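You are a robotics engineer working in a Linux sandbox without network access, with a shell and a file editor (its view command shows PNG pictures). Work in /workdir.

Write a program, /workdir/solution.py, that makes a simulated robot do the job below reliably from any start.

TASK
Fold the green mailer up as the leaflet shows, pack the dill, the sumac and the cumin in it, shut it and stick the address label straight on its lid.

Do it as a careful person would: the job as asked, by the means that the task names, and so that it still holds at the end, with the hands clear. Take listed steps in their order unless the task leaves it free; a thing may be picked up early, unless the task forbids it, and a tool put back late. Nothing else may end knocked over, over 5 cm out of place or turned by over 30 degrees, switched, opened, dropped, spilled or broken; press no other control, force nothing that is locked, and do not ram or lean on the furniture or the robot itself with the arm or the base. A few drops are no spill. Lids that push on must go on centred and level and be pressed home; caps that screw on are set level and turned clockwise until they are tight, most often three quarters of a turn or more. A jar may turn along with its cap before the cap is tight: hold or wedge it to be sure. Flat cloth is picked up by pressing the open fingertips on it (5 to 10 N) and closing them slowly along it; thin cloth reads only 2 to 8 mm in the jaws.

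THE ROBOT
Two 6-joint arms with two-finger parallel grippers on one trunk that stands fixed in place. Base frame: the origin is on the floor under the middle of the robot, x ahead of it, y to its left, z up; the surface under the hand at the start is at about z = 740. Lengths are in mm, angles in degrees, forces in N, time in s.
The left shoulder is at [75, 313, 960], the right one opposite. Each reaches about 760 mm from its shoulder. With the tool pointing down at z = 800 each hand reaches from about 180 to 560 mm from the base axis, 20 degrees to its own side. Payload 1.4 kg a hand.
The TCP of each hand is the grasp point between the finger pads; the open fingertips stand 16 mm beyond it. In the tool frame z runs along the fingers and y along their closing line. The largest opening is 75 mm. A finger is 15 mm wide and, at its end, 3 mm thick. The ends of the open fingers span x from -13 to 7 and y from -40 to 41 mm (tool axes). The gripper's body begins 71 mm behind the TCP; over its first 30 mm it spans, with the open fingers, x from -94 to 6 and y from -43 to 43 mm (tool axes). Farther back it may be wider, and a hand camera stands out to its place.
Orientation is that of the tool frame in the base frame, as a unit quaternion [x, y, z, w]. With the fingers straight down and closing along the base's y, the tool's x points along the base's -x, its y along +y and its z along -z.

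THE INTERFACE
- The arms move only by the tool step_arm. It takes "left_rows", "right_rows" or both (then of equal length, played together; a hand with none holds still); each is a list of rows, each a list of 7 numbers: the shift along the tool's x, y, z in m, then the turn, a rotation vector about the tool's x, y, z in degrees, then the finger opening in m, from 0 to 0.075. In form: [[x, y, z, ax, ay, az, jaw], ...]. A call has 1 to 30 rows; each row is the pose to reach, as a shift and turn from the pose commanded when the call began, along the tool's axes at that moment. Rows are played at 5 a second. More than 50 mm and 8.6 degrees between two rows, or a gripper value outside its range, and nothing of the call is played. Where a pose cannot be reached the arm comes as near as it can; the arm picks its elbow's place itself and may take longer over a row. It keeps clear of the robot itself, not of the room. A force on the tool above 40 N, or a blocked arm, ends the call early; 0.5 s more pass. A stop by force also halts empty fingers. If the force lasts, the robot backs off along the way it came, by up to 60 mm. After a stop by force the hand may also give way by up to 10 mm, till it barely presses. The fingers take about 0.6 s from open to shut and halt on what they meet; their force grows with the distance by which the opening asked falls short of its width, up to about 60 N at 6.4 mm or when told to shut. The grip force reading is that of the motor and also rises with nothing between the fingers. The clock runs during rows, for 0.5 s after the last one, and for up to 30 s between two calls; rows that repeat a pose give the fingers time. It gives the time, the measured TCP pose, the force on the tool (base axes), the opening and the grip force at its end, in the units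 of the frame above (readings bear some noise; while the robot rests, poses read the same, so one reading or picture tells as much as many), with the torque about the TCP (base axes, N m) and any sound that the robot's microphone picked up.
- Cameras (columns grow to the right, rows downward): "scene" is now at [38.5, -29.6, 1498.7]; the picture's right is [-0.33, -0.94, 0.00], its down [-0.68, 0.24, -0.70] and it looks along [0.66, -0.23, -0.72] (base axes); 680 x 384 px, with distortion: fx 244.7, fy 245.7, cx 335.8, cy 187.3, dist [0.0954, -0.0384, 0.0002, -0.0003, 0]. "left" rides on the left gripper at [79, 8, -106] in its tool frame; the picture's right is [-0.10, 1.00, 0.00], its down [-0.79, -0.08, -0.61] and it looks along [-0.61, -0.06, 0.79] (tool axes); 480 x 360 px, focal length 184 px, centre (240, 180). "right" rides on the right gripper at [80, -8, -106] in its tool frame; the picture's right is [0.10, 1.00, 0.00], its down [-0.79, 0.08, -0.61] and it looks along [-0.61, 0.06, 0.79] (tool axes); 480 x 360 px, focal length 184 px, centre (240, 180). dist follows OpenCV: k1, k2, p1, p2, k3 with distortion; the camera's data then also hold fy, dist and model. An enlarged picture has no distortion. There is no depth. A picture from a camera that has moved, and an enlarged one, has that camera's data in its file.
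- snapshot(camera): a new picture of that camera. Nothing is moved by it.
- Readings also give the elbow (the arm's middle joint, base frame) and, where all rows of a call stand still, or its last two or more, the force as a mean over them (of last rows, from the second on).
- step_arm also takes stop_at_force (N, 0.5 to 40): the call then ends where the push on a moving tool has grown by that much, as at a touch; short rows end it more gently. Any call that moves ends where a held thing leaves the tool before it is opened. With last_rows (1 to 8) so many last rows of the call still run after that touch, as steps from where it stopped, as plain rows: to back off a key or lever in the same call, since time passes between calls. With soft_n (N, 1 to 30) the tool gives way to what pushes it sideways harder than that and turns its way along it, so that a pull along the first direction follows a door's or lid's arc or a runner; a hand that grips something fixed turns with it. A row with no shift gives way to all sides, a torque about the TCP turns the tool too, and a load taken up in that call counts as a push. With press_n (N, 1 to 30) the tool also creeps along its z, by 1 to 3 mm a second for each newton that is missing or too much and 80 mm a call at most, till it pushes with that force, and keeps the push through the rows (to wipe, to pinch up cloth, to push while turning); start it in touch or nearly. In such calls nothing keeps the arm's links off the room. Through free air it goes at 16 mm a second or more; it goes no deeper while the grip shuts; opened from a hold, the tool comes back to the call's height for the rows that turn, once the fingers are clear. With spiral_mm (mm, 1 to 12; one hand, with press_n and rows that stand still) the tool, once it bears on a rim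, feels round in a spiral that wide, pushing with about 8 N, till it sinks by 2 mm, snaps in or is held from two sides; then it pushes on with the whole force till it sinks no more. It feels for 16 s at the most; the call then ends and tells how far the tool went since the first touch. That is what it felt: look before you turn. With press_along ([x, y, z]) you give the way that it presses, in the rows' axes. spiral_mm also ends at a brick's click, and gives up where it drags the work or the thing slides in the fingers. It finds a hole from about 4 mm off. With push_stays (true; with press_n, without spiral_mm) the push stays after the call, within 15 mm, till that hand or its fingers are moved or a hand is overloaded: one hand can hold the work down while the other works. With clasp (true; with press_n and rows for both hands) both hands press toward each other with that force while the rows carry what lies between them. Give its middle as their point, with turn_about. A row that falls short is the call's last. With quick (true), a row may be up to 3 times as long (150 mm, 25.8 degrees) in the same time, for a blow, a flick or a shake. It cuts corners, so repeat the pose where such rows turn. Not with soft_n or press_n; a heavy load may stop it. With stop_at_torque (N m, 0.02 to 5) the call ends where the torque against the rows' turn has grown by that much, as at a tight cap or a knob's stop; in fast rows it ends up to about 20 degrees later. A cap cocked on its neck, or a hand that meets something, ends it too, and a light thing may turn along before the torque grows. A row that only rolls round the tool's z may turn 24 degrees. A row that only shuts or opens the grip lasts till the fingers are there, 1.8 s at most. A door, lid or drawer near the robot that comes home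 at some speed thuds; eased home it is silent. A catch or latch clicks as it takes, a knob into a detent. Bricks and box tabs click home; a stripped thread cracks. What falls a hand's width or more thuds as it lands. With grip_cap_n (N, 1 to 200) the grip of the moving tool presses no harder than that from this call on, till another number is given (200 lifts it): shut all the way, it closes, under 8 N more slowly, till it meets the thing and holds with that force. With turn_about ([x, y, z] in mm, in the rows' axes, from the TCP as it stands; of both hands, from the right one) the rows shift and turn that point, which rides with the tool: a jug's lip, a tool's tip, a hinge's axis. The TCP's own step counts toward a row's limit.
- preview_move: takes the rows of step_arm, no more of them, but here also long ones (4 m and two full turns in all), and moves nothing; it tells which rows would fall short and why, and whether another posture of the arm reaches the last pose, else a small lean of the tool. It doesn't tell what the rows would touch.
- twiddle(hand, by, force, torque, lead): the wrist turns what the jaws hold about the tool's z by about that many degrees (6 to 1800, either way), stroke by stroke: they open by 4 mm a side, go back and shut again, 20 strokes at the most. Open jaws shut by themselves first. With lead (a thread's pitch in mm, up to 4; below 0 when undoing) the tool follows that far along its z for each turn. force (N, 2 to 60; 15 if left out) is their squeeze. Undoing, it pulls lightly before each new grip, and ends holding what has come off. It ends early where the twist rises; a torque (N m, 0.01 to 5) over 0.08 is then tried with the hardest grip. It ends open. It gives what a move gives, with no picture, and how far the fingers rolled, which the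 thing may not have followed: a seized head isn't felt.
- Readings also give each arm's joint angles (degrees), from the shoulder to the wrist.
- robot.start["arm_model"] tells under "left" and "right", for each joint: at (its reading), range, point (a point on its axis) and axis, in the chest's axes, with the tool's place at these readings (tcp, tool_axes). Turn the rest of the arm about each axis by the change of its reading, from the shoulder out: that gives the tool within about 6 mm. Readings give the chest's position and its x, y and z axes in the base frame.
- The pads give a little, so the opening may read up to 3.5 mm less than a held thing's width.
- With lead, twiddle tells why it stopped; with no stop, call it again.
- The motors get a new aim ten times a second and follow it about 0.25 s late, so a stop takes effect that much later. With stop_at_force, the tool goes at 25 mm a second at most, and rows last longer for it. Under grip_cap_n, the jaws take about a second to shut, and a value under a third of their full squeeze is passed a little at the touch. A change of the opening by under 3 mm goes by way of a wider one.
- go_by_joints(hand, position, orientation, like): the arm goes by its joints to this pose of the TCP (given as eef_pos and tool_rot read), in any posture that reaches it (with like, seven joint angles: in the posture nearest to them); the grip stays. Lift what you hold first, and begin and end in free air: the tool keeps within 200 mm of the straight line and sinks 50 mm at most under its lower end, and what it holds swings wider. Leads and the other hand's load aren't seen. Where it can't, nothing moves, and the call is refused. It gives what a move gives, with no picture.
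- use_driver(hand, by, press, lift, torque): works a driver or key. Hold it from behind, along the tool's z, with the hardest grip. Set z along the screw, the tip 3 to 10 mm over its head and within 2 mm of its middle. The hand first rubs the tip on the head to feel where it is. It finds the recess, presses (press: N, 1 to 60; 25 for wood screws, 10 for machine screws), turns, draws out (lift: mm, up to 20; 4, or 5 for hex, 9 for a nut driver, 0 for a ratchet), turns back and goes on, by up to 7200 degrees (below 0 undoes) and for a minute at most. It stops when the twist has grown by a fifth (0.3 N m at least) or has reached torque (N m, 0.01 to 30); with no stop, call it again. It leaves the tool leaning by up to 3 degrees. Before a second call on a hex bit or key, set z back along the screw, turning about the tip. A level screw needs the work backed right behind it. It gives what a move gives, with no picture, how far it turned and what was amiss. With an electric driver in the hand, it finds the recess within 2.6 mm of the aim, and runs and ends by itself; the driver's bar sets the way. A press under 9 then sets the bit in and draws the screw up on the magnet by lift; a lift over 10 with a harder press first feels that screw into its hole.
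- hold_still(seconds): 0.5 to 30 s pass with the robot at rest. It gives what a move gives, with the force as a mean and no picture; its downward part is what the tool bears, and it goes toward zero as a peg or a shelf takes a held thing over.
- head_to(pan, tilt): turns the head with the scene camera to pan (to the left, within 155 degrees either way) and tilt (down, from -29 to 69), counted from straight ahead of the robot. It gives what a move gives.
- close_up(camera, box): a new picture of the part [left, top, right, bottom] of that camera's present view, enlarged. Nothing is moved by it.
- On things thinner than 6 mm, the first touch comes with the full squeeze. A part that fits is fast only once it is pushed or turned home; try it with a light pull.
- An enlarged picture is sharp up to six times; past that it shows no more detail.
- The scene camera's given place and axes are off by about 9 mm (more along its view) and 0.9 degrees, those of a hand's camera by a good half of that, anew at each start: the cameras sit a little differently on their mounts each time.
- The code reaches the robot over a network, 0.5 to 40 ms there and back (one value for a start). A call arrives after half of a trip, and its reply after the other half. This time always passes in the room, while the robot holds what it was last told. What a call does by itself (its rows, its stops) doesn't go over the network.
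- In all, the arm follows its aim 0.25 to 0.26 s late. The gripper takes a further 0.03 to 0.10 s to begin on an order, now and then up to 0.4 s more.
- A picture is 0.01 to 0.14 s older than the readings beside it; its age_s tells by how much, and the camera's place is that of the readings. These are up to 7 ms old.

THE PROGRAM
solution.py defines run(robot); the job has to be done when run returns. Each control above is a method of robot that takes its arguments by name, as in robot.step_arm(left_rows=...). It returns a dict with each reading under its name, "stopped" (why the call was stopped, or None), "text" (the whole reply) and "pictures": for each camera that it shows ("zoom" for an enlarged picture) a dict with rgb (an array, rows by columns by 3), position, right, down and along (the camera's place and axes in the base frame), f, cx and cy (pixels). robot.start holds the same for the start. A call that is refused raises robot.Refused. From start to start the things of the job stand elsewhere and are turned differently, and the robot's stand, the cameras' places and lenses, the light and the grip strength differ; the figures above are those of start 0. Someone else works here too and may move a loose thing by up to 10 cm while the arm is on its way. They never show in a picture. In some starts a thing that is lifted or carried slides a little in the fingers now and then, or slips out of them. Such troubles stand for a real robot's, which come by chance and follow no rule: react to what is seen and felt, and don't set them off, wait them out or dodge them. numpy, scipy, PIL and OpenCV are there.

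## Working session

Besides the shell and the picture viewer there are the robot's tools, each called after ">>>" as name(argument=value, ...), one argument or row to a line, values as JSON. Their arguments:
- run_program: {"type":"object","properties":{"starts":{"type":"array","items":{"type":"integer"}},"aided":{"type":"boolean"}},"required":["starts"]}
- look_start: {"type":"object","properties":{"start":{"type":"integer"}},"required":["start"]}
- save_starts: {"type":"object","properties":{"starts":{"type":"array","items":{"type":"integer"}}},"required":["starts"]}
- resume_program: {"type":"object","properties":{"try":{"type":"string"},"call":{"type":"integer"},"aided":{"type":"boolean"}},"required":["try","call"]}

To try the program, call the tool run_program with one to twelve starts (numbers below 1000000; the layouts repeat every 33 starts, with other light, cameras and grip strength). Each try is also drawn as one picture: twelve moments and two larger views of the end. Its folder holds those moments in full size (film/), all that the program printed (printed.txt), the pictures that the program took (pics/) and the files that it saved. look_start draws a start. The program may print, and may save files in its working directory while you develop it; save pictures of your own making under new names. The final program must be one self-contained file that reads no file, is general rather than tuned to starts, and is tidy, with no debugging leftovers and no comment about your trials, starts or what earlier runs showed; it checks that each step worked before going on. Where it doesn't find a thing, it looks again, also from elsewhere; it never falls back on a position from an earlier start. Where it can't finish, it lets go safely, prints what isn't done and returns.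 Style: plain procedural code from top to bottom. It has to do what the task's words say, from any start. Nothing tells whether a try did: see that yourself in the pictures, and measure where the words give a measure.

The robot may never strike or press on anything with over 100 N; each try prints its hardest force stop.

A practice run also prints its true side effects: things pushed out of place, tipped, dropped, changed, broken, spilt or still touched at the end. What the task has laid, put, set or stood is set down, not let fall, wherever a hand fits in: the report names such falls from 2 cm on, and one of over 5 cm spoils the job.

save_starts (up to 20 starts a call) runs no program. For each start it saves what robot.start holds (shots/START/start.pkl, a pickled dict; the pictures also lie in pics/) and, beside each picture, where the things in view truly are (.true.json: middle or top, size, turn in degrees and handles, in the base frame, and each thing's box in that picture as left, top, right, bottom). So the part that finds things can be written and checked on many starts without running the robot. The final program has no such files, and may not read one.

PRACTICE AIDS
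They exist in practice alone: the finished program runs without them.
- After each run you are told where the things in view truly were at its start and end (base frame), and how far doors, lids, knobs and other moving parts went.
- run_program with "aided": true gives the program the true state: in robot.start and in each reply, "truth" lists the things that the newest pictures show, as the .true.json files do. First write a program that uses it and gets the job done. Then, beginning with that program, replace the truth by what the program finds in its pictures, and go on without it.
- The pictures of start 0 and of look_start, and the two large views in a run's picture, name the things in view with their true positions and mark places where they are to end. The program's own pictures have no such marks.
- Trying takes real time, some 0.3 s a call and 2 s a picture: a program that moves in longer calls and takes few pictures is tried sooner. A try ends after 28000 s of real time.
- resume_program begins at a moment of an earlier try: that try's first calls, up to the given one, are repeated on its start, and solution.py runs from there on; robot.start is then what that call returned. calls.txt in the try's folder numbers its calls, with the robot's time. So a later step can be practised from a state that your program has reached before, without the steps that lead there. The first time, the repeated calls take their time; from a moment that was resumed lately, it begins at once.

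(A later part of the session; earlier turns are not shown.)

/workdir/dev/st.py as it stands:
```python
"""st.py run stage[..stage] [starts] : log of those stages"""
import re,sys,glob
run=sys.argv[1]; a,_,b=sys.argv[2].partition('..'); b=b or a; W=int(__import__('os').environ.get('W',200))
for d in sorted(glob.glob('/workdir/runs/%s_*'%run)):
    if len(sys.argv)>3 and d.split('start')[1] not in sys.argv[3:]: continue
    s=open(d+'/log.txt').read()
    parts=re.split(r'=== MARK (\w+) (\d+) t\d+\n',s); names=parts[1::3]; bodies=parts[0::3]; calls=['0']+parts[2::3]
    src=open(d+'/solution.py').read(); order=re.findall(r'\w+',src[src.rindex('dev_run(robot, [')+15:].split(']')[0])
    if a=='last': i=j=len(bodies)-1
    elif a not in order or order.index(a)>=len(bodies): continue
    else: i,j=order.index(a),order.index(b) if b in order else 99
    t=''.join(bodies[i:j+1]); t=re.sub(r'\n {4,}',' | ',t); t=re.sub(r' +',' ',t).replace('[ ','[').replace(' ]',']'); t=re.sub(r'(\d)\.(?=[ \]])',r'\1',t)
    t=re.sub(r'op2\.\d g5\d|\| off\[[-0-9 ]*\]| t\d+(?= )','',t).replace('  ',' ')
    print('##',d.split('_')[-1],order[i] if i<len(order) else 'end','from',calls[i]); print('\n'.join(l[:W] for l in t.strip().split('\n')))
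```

```bash
cd /workdir && python3 dev/st.py 058 roll_left..free_box 19 24 30 | grep -v -E "lifted|press |^\{" | cut -c1-200; python3 dev/st.py 058 last 24 19 30 | cut -c1-150 | grep -v -E "bend ([3-9][0-9]|1[0-9][0-9]) .*tuck=9"
```

```text
## start19 roll_left from 239
#243 under L[-187 -14 89] e[1 -2 1] F[-1 1 -3] R[94 -2 74] e[4 -7 -3] F[3 -3 1] op1.9 g60 | low=18 lwt=9 liw=8 off[5 -9 0] z60 tilt4 z60 tilt4
#247 up L[-108 -9 79] e[2 -2 2] F[-2 4 -2] op56.4 g0 R[89 5 9] e[-6 1 2] F[5 -2 11] op2.4 g60 | lfe=89 low=87 rfe=93 lbe=89 box[389 15 -90]
#252 rolled L[-83 -13 21] e[6 -1 3] F[-7 -3 14] op20.0 g59 R[89 5 9] e[-6 1 2] F[3 0 11] op2.4 g60 | low=90 lwt=91 liw=69
#258 open L[-84 -10 11] e[5 2 1] F[0 0 2] op30.4 g0 | lwt=90 liw=70
#274 changed L[-90 -2 15] e[-3 3 1] F[0 0 0] op8.3 g49 R[139 -36 89] e[1 -4 -3] F[-2 2 0] op30.3 g0 | rfe=86 lwt=71 liw=109 rbe=89 box[390 18 -90]
#282 under L[-94 -12 81] e[-7 -7 -3] F[-2 -2 1] op8.3 g49 R[188 -12 86] e[1 0 -1] F[1 0 -3] | row=14 rwt=8 riw=7 off[-4 -9 0] z65 tilt3 z65 tilt3
#286 up L[-89 -4 14] e[-3 0 0] F[-3 -3 14] op8.7 g50 R[115 -7 76] e[0 1 0] F[3 -4 1] op56.6 g1 | lwt=73 liw=107 row=53 rwt=2 riw=2 box[393 28 -90]
#291 rolled L[-88 0 15] e[-2 4 1] F[-3 0 8] op8.7 g50 R[86 -11 24] e[-3 1 6] F[3 1 16] r[0 0 4] op35.1 g59 | rfe=90 row=90 rwt=23 riw=5 rbe=91 rwg=-2 box[396 27 -92] off[1 3 -2] 
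#297 open R[84 -11 19] e[-5 1 10] F[1 0 30] r[0 0 4] op35.0 g60 z2 tilt2 | rwt=41 off[1 3 -2] z2 tilt2 | z2 tilt2
 #304 TEXT heard: click | fw=83 rfe=88 lwt=82 liw=97 row=83 rwt=20 riw=-1 rbe=89 box[326 175 -124]
## start24 roll_left from 238
#242 under L[-187 -14 89] e[1 -2 1] F[-1 1 -3] R[94 -2 75] e[4 -6 -2] F[4 -3 1] op2.1 g60 | low=17 lwt=9 liw=8 box[375 6 -88] off[5 -6 0] z62 tilt4 z62 tilt4
#246 up L[-109 -8 78] e[2 -1 2] F[0 0 3] op56.3 g0 R[89 4 8] e[-5 0 1] F[1 0 11] | low=86 rfe=92 lbe=89 rbe=92 box[381 15 -87]
#251 rolled L[-83 -13 21] e[6 -1 3] F[-7 -3 15] op20.0 g58 R[89 4 8] e[-5 1 1] F[2 0 9] | lfe=90 low=90 lwt=93 liw=67
#257 open L[-84 -10 10] e[5 2 1] F[-2 -2 1] op30.1 g1 | lwt=93 liw=68
 #269 TEXT stopped in row 2 (left hand): the held thing left the tool; the commanded pose is now the measured one
 #269 STOPPED stopped in row 2 (left hand): the held thing left the tool; the commanded pose is now the measured one
#274 changed L[-89 -4 16] e[-4 1 2] F[-2 -2 2] op8.5 g54 R[134 -32 94] e[-4 2 2] F[-2 2 -1] r[2 2 -1] op30.4 g0 | lwt=74 rfe=85 liw=107 rbe=90 box[383 20 -87]
#282 under L[-99 -12 81] e[-14 -7 -3] F[-3 -4 1] op8.5 g59 R[184 -8 88] e[-4 4 0] F[1 1 -3] | row=17 rwt=9 riw=8 box[390 26 -89] off[-11 -5 1] z60 tilt4 z60 tilt4
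#286 up L[-90 -6 15] e[-3 0 1] F[-5 -5 16] op8.7 g60 R[107 -8 83] e[-7 5 7] F[0 -4 2] r[2 3 0] op56.4 g0 | row=14 rwt=1 riw=1 box[397 14 -89]
#291 rolled L[-93 -4 15] e[-6 2 1] F[-4 -2 14] r[1 -2 3] op8.7 g59 R[95 -9 23] e[6 3 5] F[8 -4 3] r[1 0 -3] op9.2 g2 | lwt=75 rfe=70 rwg=42 box[405 19 -85] off[-5 8 4] 
#297 open R[89 -2 16] e[0 10 6] F[3 1 1] r[3 1 -3] op30.5 g2 | rwg=25 off[-5 8 4] | rfe=80 liw=105 rwg=19 box[398 11 -92]
## start30 roll_left from 247
#251 under L[-187 -17 89] e[1 -5 1] F[-1 0 -3] R[93 -1 74] e[3 -5 -3] F[5 -3 0] op2.5 g18 | liw=8 lwt=9 low=16 off[5 -8 1] z60 tilt4 z60 tilt4
#255 up L[-111 0 80] e[3 -1 4] F[-1 -1 3] op56.5 g0 R[89 6 9] e[-2 -1 2] F[3 -4 16] op3.0 g20 | lwt=11 lfe=88 low=83 lbe=88 box[378 34 -87]
#260 rolled L[-89 -12 20] e[0 0 2] F[-3 -2 8] op9.4 g7 R[90 7 8] e[-1 0 1] F[4 -3 14] op3.0 g20 | liw=104 lwt=76 lfe=89 low=90
 #262 TEXT heard: click
 #264 TEXT stopped in row 2 (left hand): the held thing left the tool; the commanded pose is now the measured one
 #264 STOPPED stopped in row 2 (left hand): the held thing left the tool; the commanded pose is now the measured one
#267 open L[-89 -9 12] e[0 3 2] F[1 1 0] op30.4 g0 | rbe=91 fw=84 off[-2 2 0] 
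#282 changed L[-89 -4 15] e[0 1 1] F[-2 -1 2] op8.6 g39 R[132 -32 97] e[0 -2 5] F[-2 2 -1] op29.9 g0 | rfe=86 box[381 36 -87]
#290 under L[-93 -11 82] e[-3 -6 -2] F[-2 -3 1] op8.6 g40 R[188 -10 92] e[0 2 4] F[2 0 -3] | riw=8 rwt=9 row=16 box[390 79 -90] off[-3 -5 0] z66 tilt3 z66 tilt3
#294 up L[-89 -5 14] e[1 0 0] F[-1 0 6] op9.1 g41 R[112 -6 84] e[-2 4 8] F[3 -5 2] op56.8 g0 | riw=3 rwt=3 row=58 liw=98 lwt=82 lbe=90 box[395 75 -90]
#299 rolled L[-91 0 16] e[-1 4 2] F[-4 2 5] op9.0 g42 R[85 -9 29] e[-4 3 11] F[0 2 14] r[0 0 3] op33.5 g51 | riw=10 rwt=16 row=90 rfe=91 rwg=-2 box[397 78 -92] off[-3 2 -2] z2 tilt1 z2 tilt1
#305 open R[80 -8 24] e[-9 4 14] F[1 -5 21] r[1 1 3] op34.0 g32 z2 tilt1 z2 tilt1 | z2 tilt1
 #317 TEXT stopped in row 4 (left hand): the held thing left the tool; the commanded pose is now the measured one
 #317 STOPPED stopped in row 4 (left hand): the held thing left the tool; the commanded pose is now the measured one | riw=1 rwt=11 row=80 rfe=87 rwg=-1 liw=89 lwt=90 box[371 51 -103]
## start19 pack from 319
#323 tin L[-252 -159 13] e[-2 0 0] F[0 1 4] op40.5 g59
UNREACH left [-188.2 -70.2 75.9] [-21 16.9 119.8 43.7 67.4 -116] 3.5
UNREACH left [-184.5 -65 77.3] [-19.8 17.4 118.7 45.6 67.9 -116] 16.9
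TROUBLE a pose is out of the left arm's reach
## start24 fold_tuck from 367
#379 lid held L[-65 35 85] e[-1 -6 -1] F[-2 0 5] r[-2 0 1] R[-15 42 183] e[0 1 1] F[-2 3 1] r[2 3 -1] | bw=90 lid=6 box[389 11 -90] off[-1 -8 1] 
#381 bend 26 6.0 L[-66 44 86] e[-2 4 0] F[-2 -7 2] r[2 1 0] R[-14 13 174] e[1 -6 -4] F[0 7 -1] | lid=10 tuck=14 box[398 10 -91]
#383 bend 34 4.5 L[-66 44 84] e[-2 3 -1] F[-2 -6 1] r[2 1 0] R[-16 9 170] e[0 3 2] F[1 6 5] r[3 3 -1] | tuck=20 off[0 2 0] 
#385 bend 38 4.9 L[-66 44 84] e[-2 3 -1] F[-2 -3 0] r[3 1 0] R[-18 9 166] e[-3 8 4] F[2 6 5] r[4 3 -1] | tuck=22 off[0 2 0] 
#387 bend 40 5.9 L[-66 44 84] e[-2 3 -1] F[-1 -5 1] r[2 1 0] R[-18 8 165] e[-3 9 5] F[0 6 7] r[4 3 -1] 
#389 bend 44 7.2 L[-66 44 84] e[-2 3 -1] F[-1 -9 1] r[2 1 0] R[-18 8 162] e[-3 9 4] F[0 7 6] r[4 3 -1] | tuck=25 off[0 2 0] 
#391 bend 48 8.3 L[-66 44 84] e[-2 3 -1] F[-2 -10 2] r[2 1 0] R[-20 8 159] e[-4 11 4] F[3 4 7] r[5 3 -1] | tuck=27 off[0 2 0] 
#393 bend 50 9.4 L[-66 44 84] e[-2 3 -1] F[-1 -7 0] r[2 1 0] R[-20 8 157] e[-5 12 5] F[2 5 10] r[5 3 -1] 
#395 bend 54 10.9 L[-66 44 84] e[-2 3 -1] F[-1 -10 0] r[2 1 0] R[-21 9 155] e[-5 14 5] F[2 5 10] r[5 3 -1] | tuck=29 off[0 2 0] 
#397 bend 56 12.0 L[-66 44 84] e[-2 3 -1] F[-1 -10 0] r[2 1 0] R[-21 10 152] e[-6 16 6] F[1 6 12] r[6 3 -1] 
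#399 bend 56 12.0 L[-66 44 84] e[-2 3 -1] F[-2 -4 2] r[2 1 0] op2.3 g60 R[-22 11 152] e[-6 17 7] F[2 6 11] r[6 3 -1] | tuck=31 off[0 2 0] 
#401 bend 56 12.0 L[-66 44 84] e[-2 3 -1] F[-1 -4 2] r[2 1 0] R[-22 11 152] e[-6 17 7] F[2 5 12] r[6 3 -1] 
#403 bend 56 12.0 L[-66 44 84] e[-2 3 -1] F[0 -4 4] r[2 1 0] R[-22 11 152] e[-6 17 7] F[2 5 11] r[6 3 -1] 
#405 bend 56 12.0 L[-66 44 84] e[-2 3 -1] F[-1 -3 2] r[2 1 0] R[-22 11 152] e[-6 17 7] F[1 4 12] r[6 3 -1] 
#407 bend 56 12.0 L[-66 44 84] e[-2 3 -1] F[0 -4 3] r[2 1 0] R[-22 11 152] e[-6 17 7] F[2 5 11] r[6 3 -1] 
#409 bend 56 12.0 L[-66 44 84] e[-2 3 -1] F[-1 -5 3] r[2 1 0] R[-22 11 152] e[-6 17 7] F[2 5 12] r[6 3 -1] 
#411 bend 56 12.0 L[-66 44 84] e[-2 3 -1] F[-1 -4 2] r[2 1 0] R[-22 11 152] e[-6 17 7] F[2 4 10] r[6 3 -1] 
#413 bend 56 12.0 L[-66 44 84] e[-2 3 -1] F[0 -4 3] r[2 1 0] R[-22 11 152] e[-6 17 7] F[1 5 11] r[6 3 -1] 
#415 bend 56 12.0 L[-66 44 84] e[-2 3 -1] F[0 -4 3] r[2 1 0] R[-22 11 152] e[-6 17 7] F[1 5 10] r[6 3 -1] 
#417 bend 56 12.0 L[-66 44 84] e[-2 3 -1] F[-1 -4 2] r[2 1 0] R[-22 11 152] e[-6 17 7] F[2 4 11] r[6 3 -1] 
#419 bend 56 12.0 L[-66 44 84] e[-2 3 -1] F[-1 -4 2] r[2 1 0] R[-22 11 151] e[-6 17 7] F[2 4 11] r[6 3 -1] 
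TROUBLE a flap would not bend
## start30 fold_tuck from 376
UNREACH left [-170 53.6 123.7] [-3.9 60 51.4 86 32.9 -116] 52.2
TROUBLE a pose is out of the left arm's reach
```

```bash
cd /workdir && ls runs/058_start3/pics | grep zoom.png | tr '\n' ' '; echo; ls runs/058_start29/pics | grep zoom.png | sed -n 20,40p | tr '\n' ' '; grep -n "^#1[01][0-9]\|^#9" runs/058_start3/log.txt | cut -c1-30 | tr '\n' ' '; sed -n '94,112p' runs/058_start3/calls.txt | tr '\n' ';'
```

```text
007_zoom.png 073_zoom.png 076_zoom.png 079_zoom.png 091_zoom.png 095_zoom.png 096_zoom.png 101_zoom.png 107_zoom.png 110_zoom.png 113_zoom.png 116_zoom.png 121_zoom.png 127_zoom.png 132_zoom.png 138_zoom.png 143_zoom.png 147_zoom.png 
150_zoom.png 151_zoom.png 154_zoom.png 156_zoom.png 159_zoom.png 160_zoom.png 162_zoom.png 167_zoom.png 173_zoom.png 177_zoom.png 181_zoom.png 186_zoom.png 190_zoom.png 194_zoom.png 198_zoom.png 203_zoom.png 206_zoom.png 210_zoom.png 214_zoom.png 220_zoom.png 223_zoom.png 29:#95 t126 off L[-126 8 65] e 32:#97 t131 pressed L[-26 128  35:#101 t136 gripped L[-26 127 38:#104 t142 down R[39 -47 25] 40:#106 t147 over R[37 -33 21] 43:#111 t151 let R[42 -63 69]  46:#113 t157 pinned L[-37 16 1 48:#115 t164 creased L[-37 17  94 126.4 s snapshot;95 126.4 s close_up;96 128.4 s step_arm;97 131.4 s step_arm;98 131.5 s close_up;99 132.6 s step_arm;100 134.0 s step_arm;101 136.3 s step_arm;102 136.4 s close_up;103 139.6 s step_arm;104 141.9 s step_arm;105 143.7 s step_arm;106 147.2 s hold_still;107 147.3 s close_up;108 149.3 s step_arm;109 150.8 s step_arm;110 150.9 s snapshot;111 150.9 s close_up;112 154.6 s step_arm;
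```

```bash
cd /workdir && wc -l src/*.py dev/*.py && cat src/p1_arm.py
```

```text
   206 src/aids.py
   301 src/p1_arm.py
   298 src/p2_see.py
    26 src/p3_box.py
    38 src/p3_things.py
    88 src/p4_ready.py
   406 src/p5_fold.py
   246 src/p6_pack.py
   125 src/p7_label.py
    12 dev/a1.py
    41 dev/a2.py
    42 dev/a3.py
    10 dev/a4.py
    21 dev/build.py
    54 dev/cal.py
     2 dev/calc.py
    46 dev/chk.py
   122 dev/ctl.py
    42 dev/ctl2.py
    25 dev/e1.py
    31 dev/e10.py
    32 dev/e11.py
    32 dev/e12.py
    22 dev/e13.py
    24 dev/e2.py
    35 dev/e3.py
    20 dev/e4.py
    19 dev/e5.py
    22 dev/e6.py
    21 dev/e7.py
    21 dev/e8.py
    29 dev/e9.py
    50 dev/fit0.py
    98 dev/geo.py
    24 dev/kin.py
    91 dev/lib0.py
    58 dev/mock.py
    18 dev/mock2.py
    57 dev/mockx.py
    14 dev/mont.py
    17 dev/off.py
    14 dev/st.py
    15 dev/t1.py
     7 dev/vis.py
    22 dev/viz.py
  2944 total
"""Folds the green mailer, packs the three tins, shuts it and labels it.

Lengths are in mm, angles in degrees, forces in N. The box frame has its origin under the middle of
the mailer's base, X along the front wall to the robot's right, Y toward the lid and Z up.
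"""
import re

import cv2
import numpy as np
from scipy.optimize import least_squares
from scipy.spatial.transform import Rotation

LEFT, RIGHT = HANDS = ("left", "right")
TABLE = 740.0
UP = np.array([0.0, 0.0, 1.0])
JOINTS = [0, 1, 3, 4, 5, 6]
TIP = 16.0
PLATFORM = np.array([160.0, 880.0])  # front and top of what the arms stand on
GIVE = np.array([0.16, 0.16, 0.16, 4.7, 4.7, 4.7])  # degrees a joint yields for each N m
STICK = np.array([0.1, 0.25, 0.14, 1.3, 0.6, 0.5])  # degrees a moving joint trails by friction
S = {"carrying": False}  # what is known of the robot and the things


class Trouble(Exception):
    """A step of the job did not work."""


# ---------------------------------------------------------------- geometry

def sin(a):
    return np.sin(np.radians(a))


def cos(a):
    return np.cos(np.radians(a))


def unit(v):
    return np.asarray(v, float) / np.linalg.norm(v)


def wrap(a):
    return (a + 180) % 360 - 180


def cross(a, b):
    return np.array([a[1] * b[2] - a[2] * b[1], a[2] * b[0] - a[0] * b[2], a[0] * b[1] - a[1] * b[0]])


def turn(x, y, z):
    """The rotation matrix of a rotation vector."""
    return cv2.Rodrigues(np.radians([x, y, z]))[0]


def turn_of(R):
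    return np.degrees(Rotation.from_matrix(R).as_rotvec())


def frame(place):
    """Origin and axes of a thing that lies on the table at (x, y, yaw)."""
    return np.array([place[0], place[1], TABLE]), turn(0, 0, place[2])


def to_world(P, place=None):
    o, R = frame(S["box"] if place is None else place)
    return o + np.asarray(P, float) @ R.T


def to_box(P, place=None):
    o, R = frame(S["box"] if place is None else place)
    return (np.asarray(P, float) - o) @ R


# ---------------------------------------------------------------- the arms

def arm_model(start, hand):
    m = start["arm_model"][hand]
    C, o = np.array(start["chest axes"], float).T, np.array(start["chest position"], float)
    axes = Rotation.from_matrix(C @ np.array(m["tool_axes"]).T).as_matrix()
    return dict(at=np.array(m["at"])[JOINTS], range=np.array(m["range"])[JOINTS],
                point=np.array(m["point"])[JOINTS] @ C.T + o,
                axis=np.array([unit(a) for a in np.array(m["axis"])[JOINTS]]) @ C.T,
                tcp=C @ np.array(m["tcp"]) + o, axes=axes)


def chain(hand, q):
    """TCP, tool axes, joint points and joint axes as the motors tell them."""
    m = S["model"][hand]
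    R, t, points, axes = np.eye(3), np.zeros(3), [], []
    for p, a, angle in zip(m["point"], m["axis"], q - m["at"]):
        points.append(R @ p + t)
        axes.append(R @ a)
        Q = turn(*(a * angle))
        t, R = t + R @ (p - Q @ p), R @ Q
    return R @ m["tcp"] + t, R @ m["axes"], np.array(points), np.array(axes)


def true_chain(hand, q, cal=None):
    """The same, corrected for joint offsets, sag and the place of the arm's foot."""
    cal = S["cal"][hand] if cal is None else cal
    p, R, points, axes = chain(hand, q)
    masses = np.array([(points[2] + points[3]) / 2, (points[3] + points[4]) / 2, points[5], p + R @ [-38, 0, -95]])
    weights = np.array([0.98, 0.47, 0.4, 0.7]) * 9.81e-3
    q = q + cal[:6]
    for k, usual in enumerate((4.8, 0.3, 0.0)):
        lever = weights[k:] @ (masses[k:] - points[k + 2])
        q[k + 2] += cal[18 + k] * (lever[0] * axes[k + 2][1] - lever[1] * axes[k + 2][0] - usual)
    p, R, points, axes = chain(hand, q)
    G, foot = turn(*cal[9:12]), points[0]
    return foot + G @ (p - foot) + cal[6:9], G @ R, (points - foot) @ G.T + foot + cal[6:9], axes @ G.T


def solve(hand, tip, R, q):
    """Joint angles that bring the point between the fingertips to tip, and what is left of the error."""
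    low, high = S["model"][hand]["range"].T + [[2], [-2]]
    low[2] = 15
    for _ in range(50):
        p, Q, points, axes = true_chain(hand, q)
        p = p + TIP * Q[:, 2]
        error = np.r_[tip - p, 150 * np.radians(turn_of(R @ Q.T))]
        if np.linalg.norm(error) < 0.1:
            break
        J = np.vstack([np.cross(axes, p - points).T, 150 * axes.T])
        d = np.degrees(np.linalg.solve(J.T @ J + 25 * np.eye(6), J.T @ error))
        q = np.clip(q + d * min(1, 15 / (np.abs(d).max() + 1e-9)), low, high)
    return q, np.linalg.norm(error)


def reach(hand, aim):
    """Joint angles for an aim, or None if the arm can't get there clear of the robot's own platform."""
    d = aim[0] - S["model"][hand]["point"][0]
    for roll in (0, -80, 80):
        q, miss = solve(hand, aim[0], aim[1], np.array([np.degrees(np.arctan2(d[1], d[0])), 40, 90, 45, 90, roll]))
        p, R, points, axes = true_chain(hand, q)
        motor = points[4] + 80 * axes[4] * np.sign((points[5] - points[4]) @ axes[4])
        parts = np.vstack([points[3:], motor, p + R @ [88, 0, -118]])
        if miss < 1 and (np.linalg.norm(np.maximum(parts[:, ::2] - PLATFORM, 0), axis=1) > [62, 62, 62, 42, 36]).all():
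            return q
    return None


def joints(hand):
    return np.array(S["reply"][hand + "_joint angles"], float)[JOINTS]


def reading(hand):
    reply = S["reply"]
    return np.array(reply[hand + "_eef_pos"], float), Rotation.from_quat(reply[hand + "_tool_rot"]).as_matrix()


def where(hand):
    """The point between the fingertips and the tool axes, as they truly are."""
    q = joints(hand)
    p, R = true_chain(hand, q)[:2]
    return p + TIP * R[:, 2] + reading(hand)[0] - chain(hand, q)[0], R


def opening(hand):
    return S["reply"][hand + "_opening"]


def force(hand):
    return np.array(S["reply"][hand + "_wrist_force"], float)


def take_over(hand, jaw):
    """Goes on from the measured pose, as the robot does after a stop."""
    S["sent"][hand] = reading(hand)
    S["aim"][hand] = (*where(hand), jaw, np.zeros(3))
    S["q"][hand] = joints(hand)
    S["lead"][hand] = np.zeros(6)
    S["bias"][hand] = np.zeros(3)


def grip_axes(camera, lean_x=0, lean_y=0):
    """Tool axes in the box frame: the camera's side lies at that azimuth, the hand's top leans toward X and Y."""
    x = np.array([cos(camera), sin(camera), 0])
    return turn(-lean_y, lean_x, 0) @ np.column_stack([x, cross(-UP, x), -UP])


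def pose(P, Q, jaw, push=(0, 0, 0), place=None):
    """An aim for a hand, given in the box frame: fingertips at P, axes Q, and the force it is to exert."""
    o, R = frame(S["box"] if place is None else place)
    return o + R @ np.asarray(P, float), R @ Q, jaw, R @ np.asarray(push, float)


def changed(hand, shift=(0, 0, 0), jaw=None, push=None):
    """The hand's present aim, shifted along the box axes or with another opening or push."""
    tip, R, old_jaw, old_push = S["aim"][hand]
    B = frame(S["box"])[1]
    return (tip + B @ np.asarray(shift, float), R, old_jaw if jaw is None else jaw,
            old_push if push is None else B @ np.asarray(push, float))


def between(a, b, t):
    R = a[1] @ turn(*(turn_of(a[1].T @ b[1]) * t))
    return a[0] + (b[0] - a[0]) * t, R, a[2] + (b[2] - a[2]) * t, a[3] + (b[3] - a[3]) * t


def rows_needed(a, b, step):
    angle = np.linalg.norm(turn_of(a[1].T @ b[1]))
    return int(np.ceil(max(0.5, np.linalg.norm(b[0] - a[0]) / step, angle / 6, np.linalg.norm(b[3] - a[3]) / 5)))


def command(hand, aim):
    """The pose to send so that the soft, sticky arm comes to this aim."""
    tip, R, _, push = aim
    q, miss = solve(hand, tip + S["bias"][hand], R, S["q"][hand])
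    note_miss(hand, tip, q, miss)
    if miss > 12:
        raise Trouble(f"a pose is out of the {hand} arm's reach")
    _, _, points, axes = true_chain(hand, q)
    S["lead"][hand] = np.clip(S["lead"][hand] + np.clip(2 * (q - S["q"][hand]), -1.2, 1.2), -STICK, STICK)
    S["q"][hand] = q
    return chain(hand, q + S["lead"][hand] + GIVE * (np.cross(axes, tip - points) @ push) / 1000)[:2]


def send(plan, hands, options):
    """Sends the first rows of a plan in one call. Gives the rows that are left."""
    first, sent = plan[0], S["sent"]
    n = 1 + int(max(max(np.linalg.norm(first[hand][0] - sent[hand][0]) / 49,
                        np.linalg.norm(turn_of(sent[hand][1].T @ first[hand][1])) / 8.5) for hand in hands))
    plan = [{hand: between((*sent[hand], first[hand][2], 0), first[hand], (i + 1) / n) for hand in hands}
            for i in range(n)] + plan[1:]
    call = {}
    for hand in hands:
        p0, R0 = sent[hand]
        call[hand + "_rows"] = [[*(R0.T @ (p - p0) / 1000), *turn_of(R0.T @ R), float(np.clip(jaw, 0, 75)) / 1000]
                                for p, R, jaw, _ in (row[hand] for row in plan[:30])]
        sent[hand] = plan[:30][-1][hand][:2]
    reply = S["reply"] = S["robot"].step_arm(**call, **options)
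    note_reply(reply)
    if not reply["stopped"] and "out of reach" not in reply["text"]:
        return plan[30:]
    slipped = re.search(r"row (\d+).*held thing left", reply["stopped"] or "")
    for hand in hands:
        sent[hand] = reading(hand)
    if slipped and not S["carrying"]:
        return plan[int(slipped[1]):] or plan[-1:]
    for hand in hands:
        take_over(hand, plan[:30][-1][hand][2])
    raise Trouble("a move was stopped")


def move(step=35, **options):
    """Takes the hands through lists of aims (left=, right=) together."""
    paths = {hand: options.pop(hand) for hand in HANDS if hand in options}
    now, plan = {hand: S["aim"][hand] for hand in paths}, []
    last = {hand: (*S["sent"][hand], now[hand][2], 0) for hand in paths}
    for k in range(max(len(path) for path in paths.values())):
        goal = {hand: path[min(k, len(path) - 1)] for hand, path in paths.items()}
        n = max(rows_needed(now[hand], goal[hand], step) for hand in paths)
        for i in range(n):
            aims = {hand: between(now[hand], goal[hand], (i + 1) / n) for hand in paths}
            row = {hand: (*command(hand, aim), aim[2], 0) for hand, aim in aims.items()}
            parts = 1 + int(max(max(np.linalg.norm(row[hand][0] - last[hand][0]) / 49,
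                                    np.linalg.norm(turn_of(last[hand][1].T @ row[hand][1])) / 8.5) for hand in paths))
            plan += [{hand: between(last[hand], row[hand], (j + 1) / parts) for hand in paths} for j in range(parts)]
            last = row
        now = goal
    for hand in paths:
        jaw = S["aim"][hand][2]
        for row in plan[:-1]:
            jaw = row[hand][2] if abs(row[hand][2] - jaw) > 3.1 else jaw
            row[hand] = (*row[hand][:2], jaw, 0)
    while plan:
        plan = send(plan, list(paths), options)
    S["aim"].update(now)


def trim(hand, within=1.2):
    """Corrects what a hand in free air is still off its aim."""
    for _ in range(3):
        error = S["aim"][hand][0] - where(hand)[0]
        if np.abs(error).max() < within:
            break
        S["bias"][hand] = np.clip(S["bias"][hand] + 0.8 * error, -12, 12)
        move(**{hand: [S["aim"][hand]]})


def travel(**paths):
    """A move through free air."""
    for hand in paths:
        S["bias"][hand] = np.zeros(3)
    return move(step=45, **paths)


def swing(hand, aim):
    """A wide move through free air, along a straight line in the joints' angles that doesn't dip."""
    start, goal, path = S["q"][hand], reach(hand, aim), []
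    if goal is None:
        raise Trouble(f"a pose is out of the {hand} arm's reach")
    for t in np.linspace(0, 1, 9)[1:-1]:
        p, R = true_chain(hand, start + (goal - start) * t)[:2]
        tip, straight = p + TIP * R[:, 2], between(S["aim"][hand], aim, t)
        path.append((np.r_[tip[:2], max(tip[2], straight[0][2])], R, *straight[2:]))
    travel(**{hand: path + [aim]})


def wait(seconds):
    S["reply"] = S["robot"].hold_still(seconds=seconds)
```

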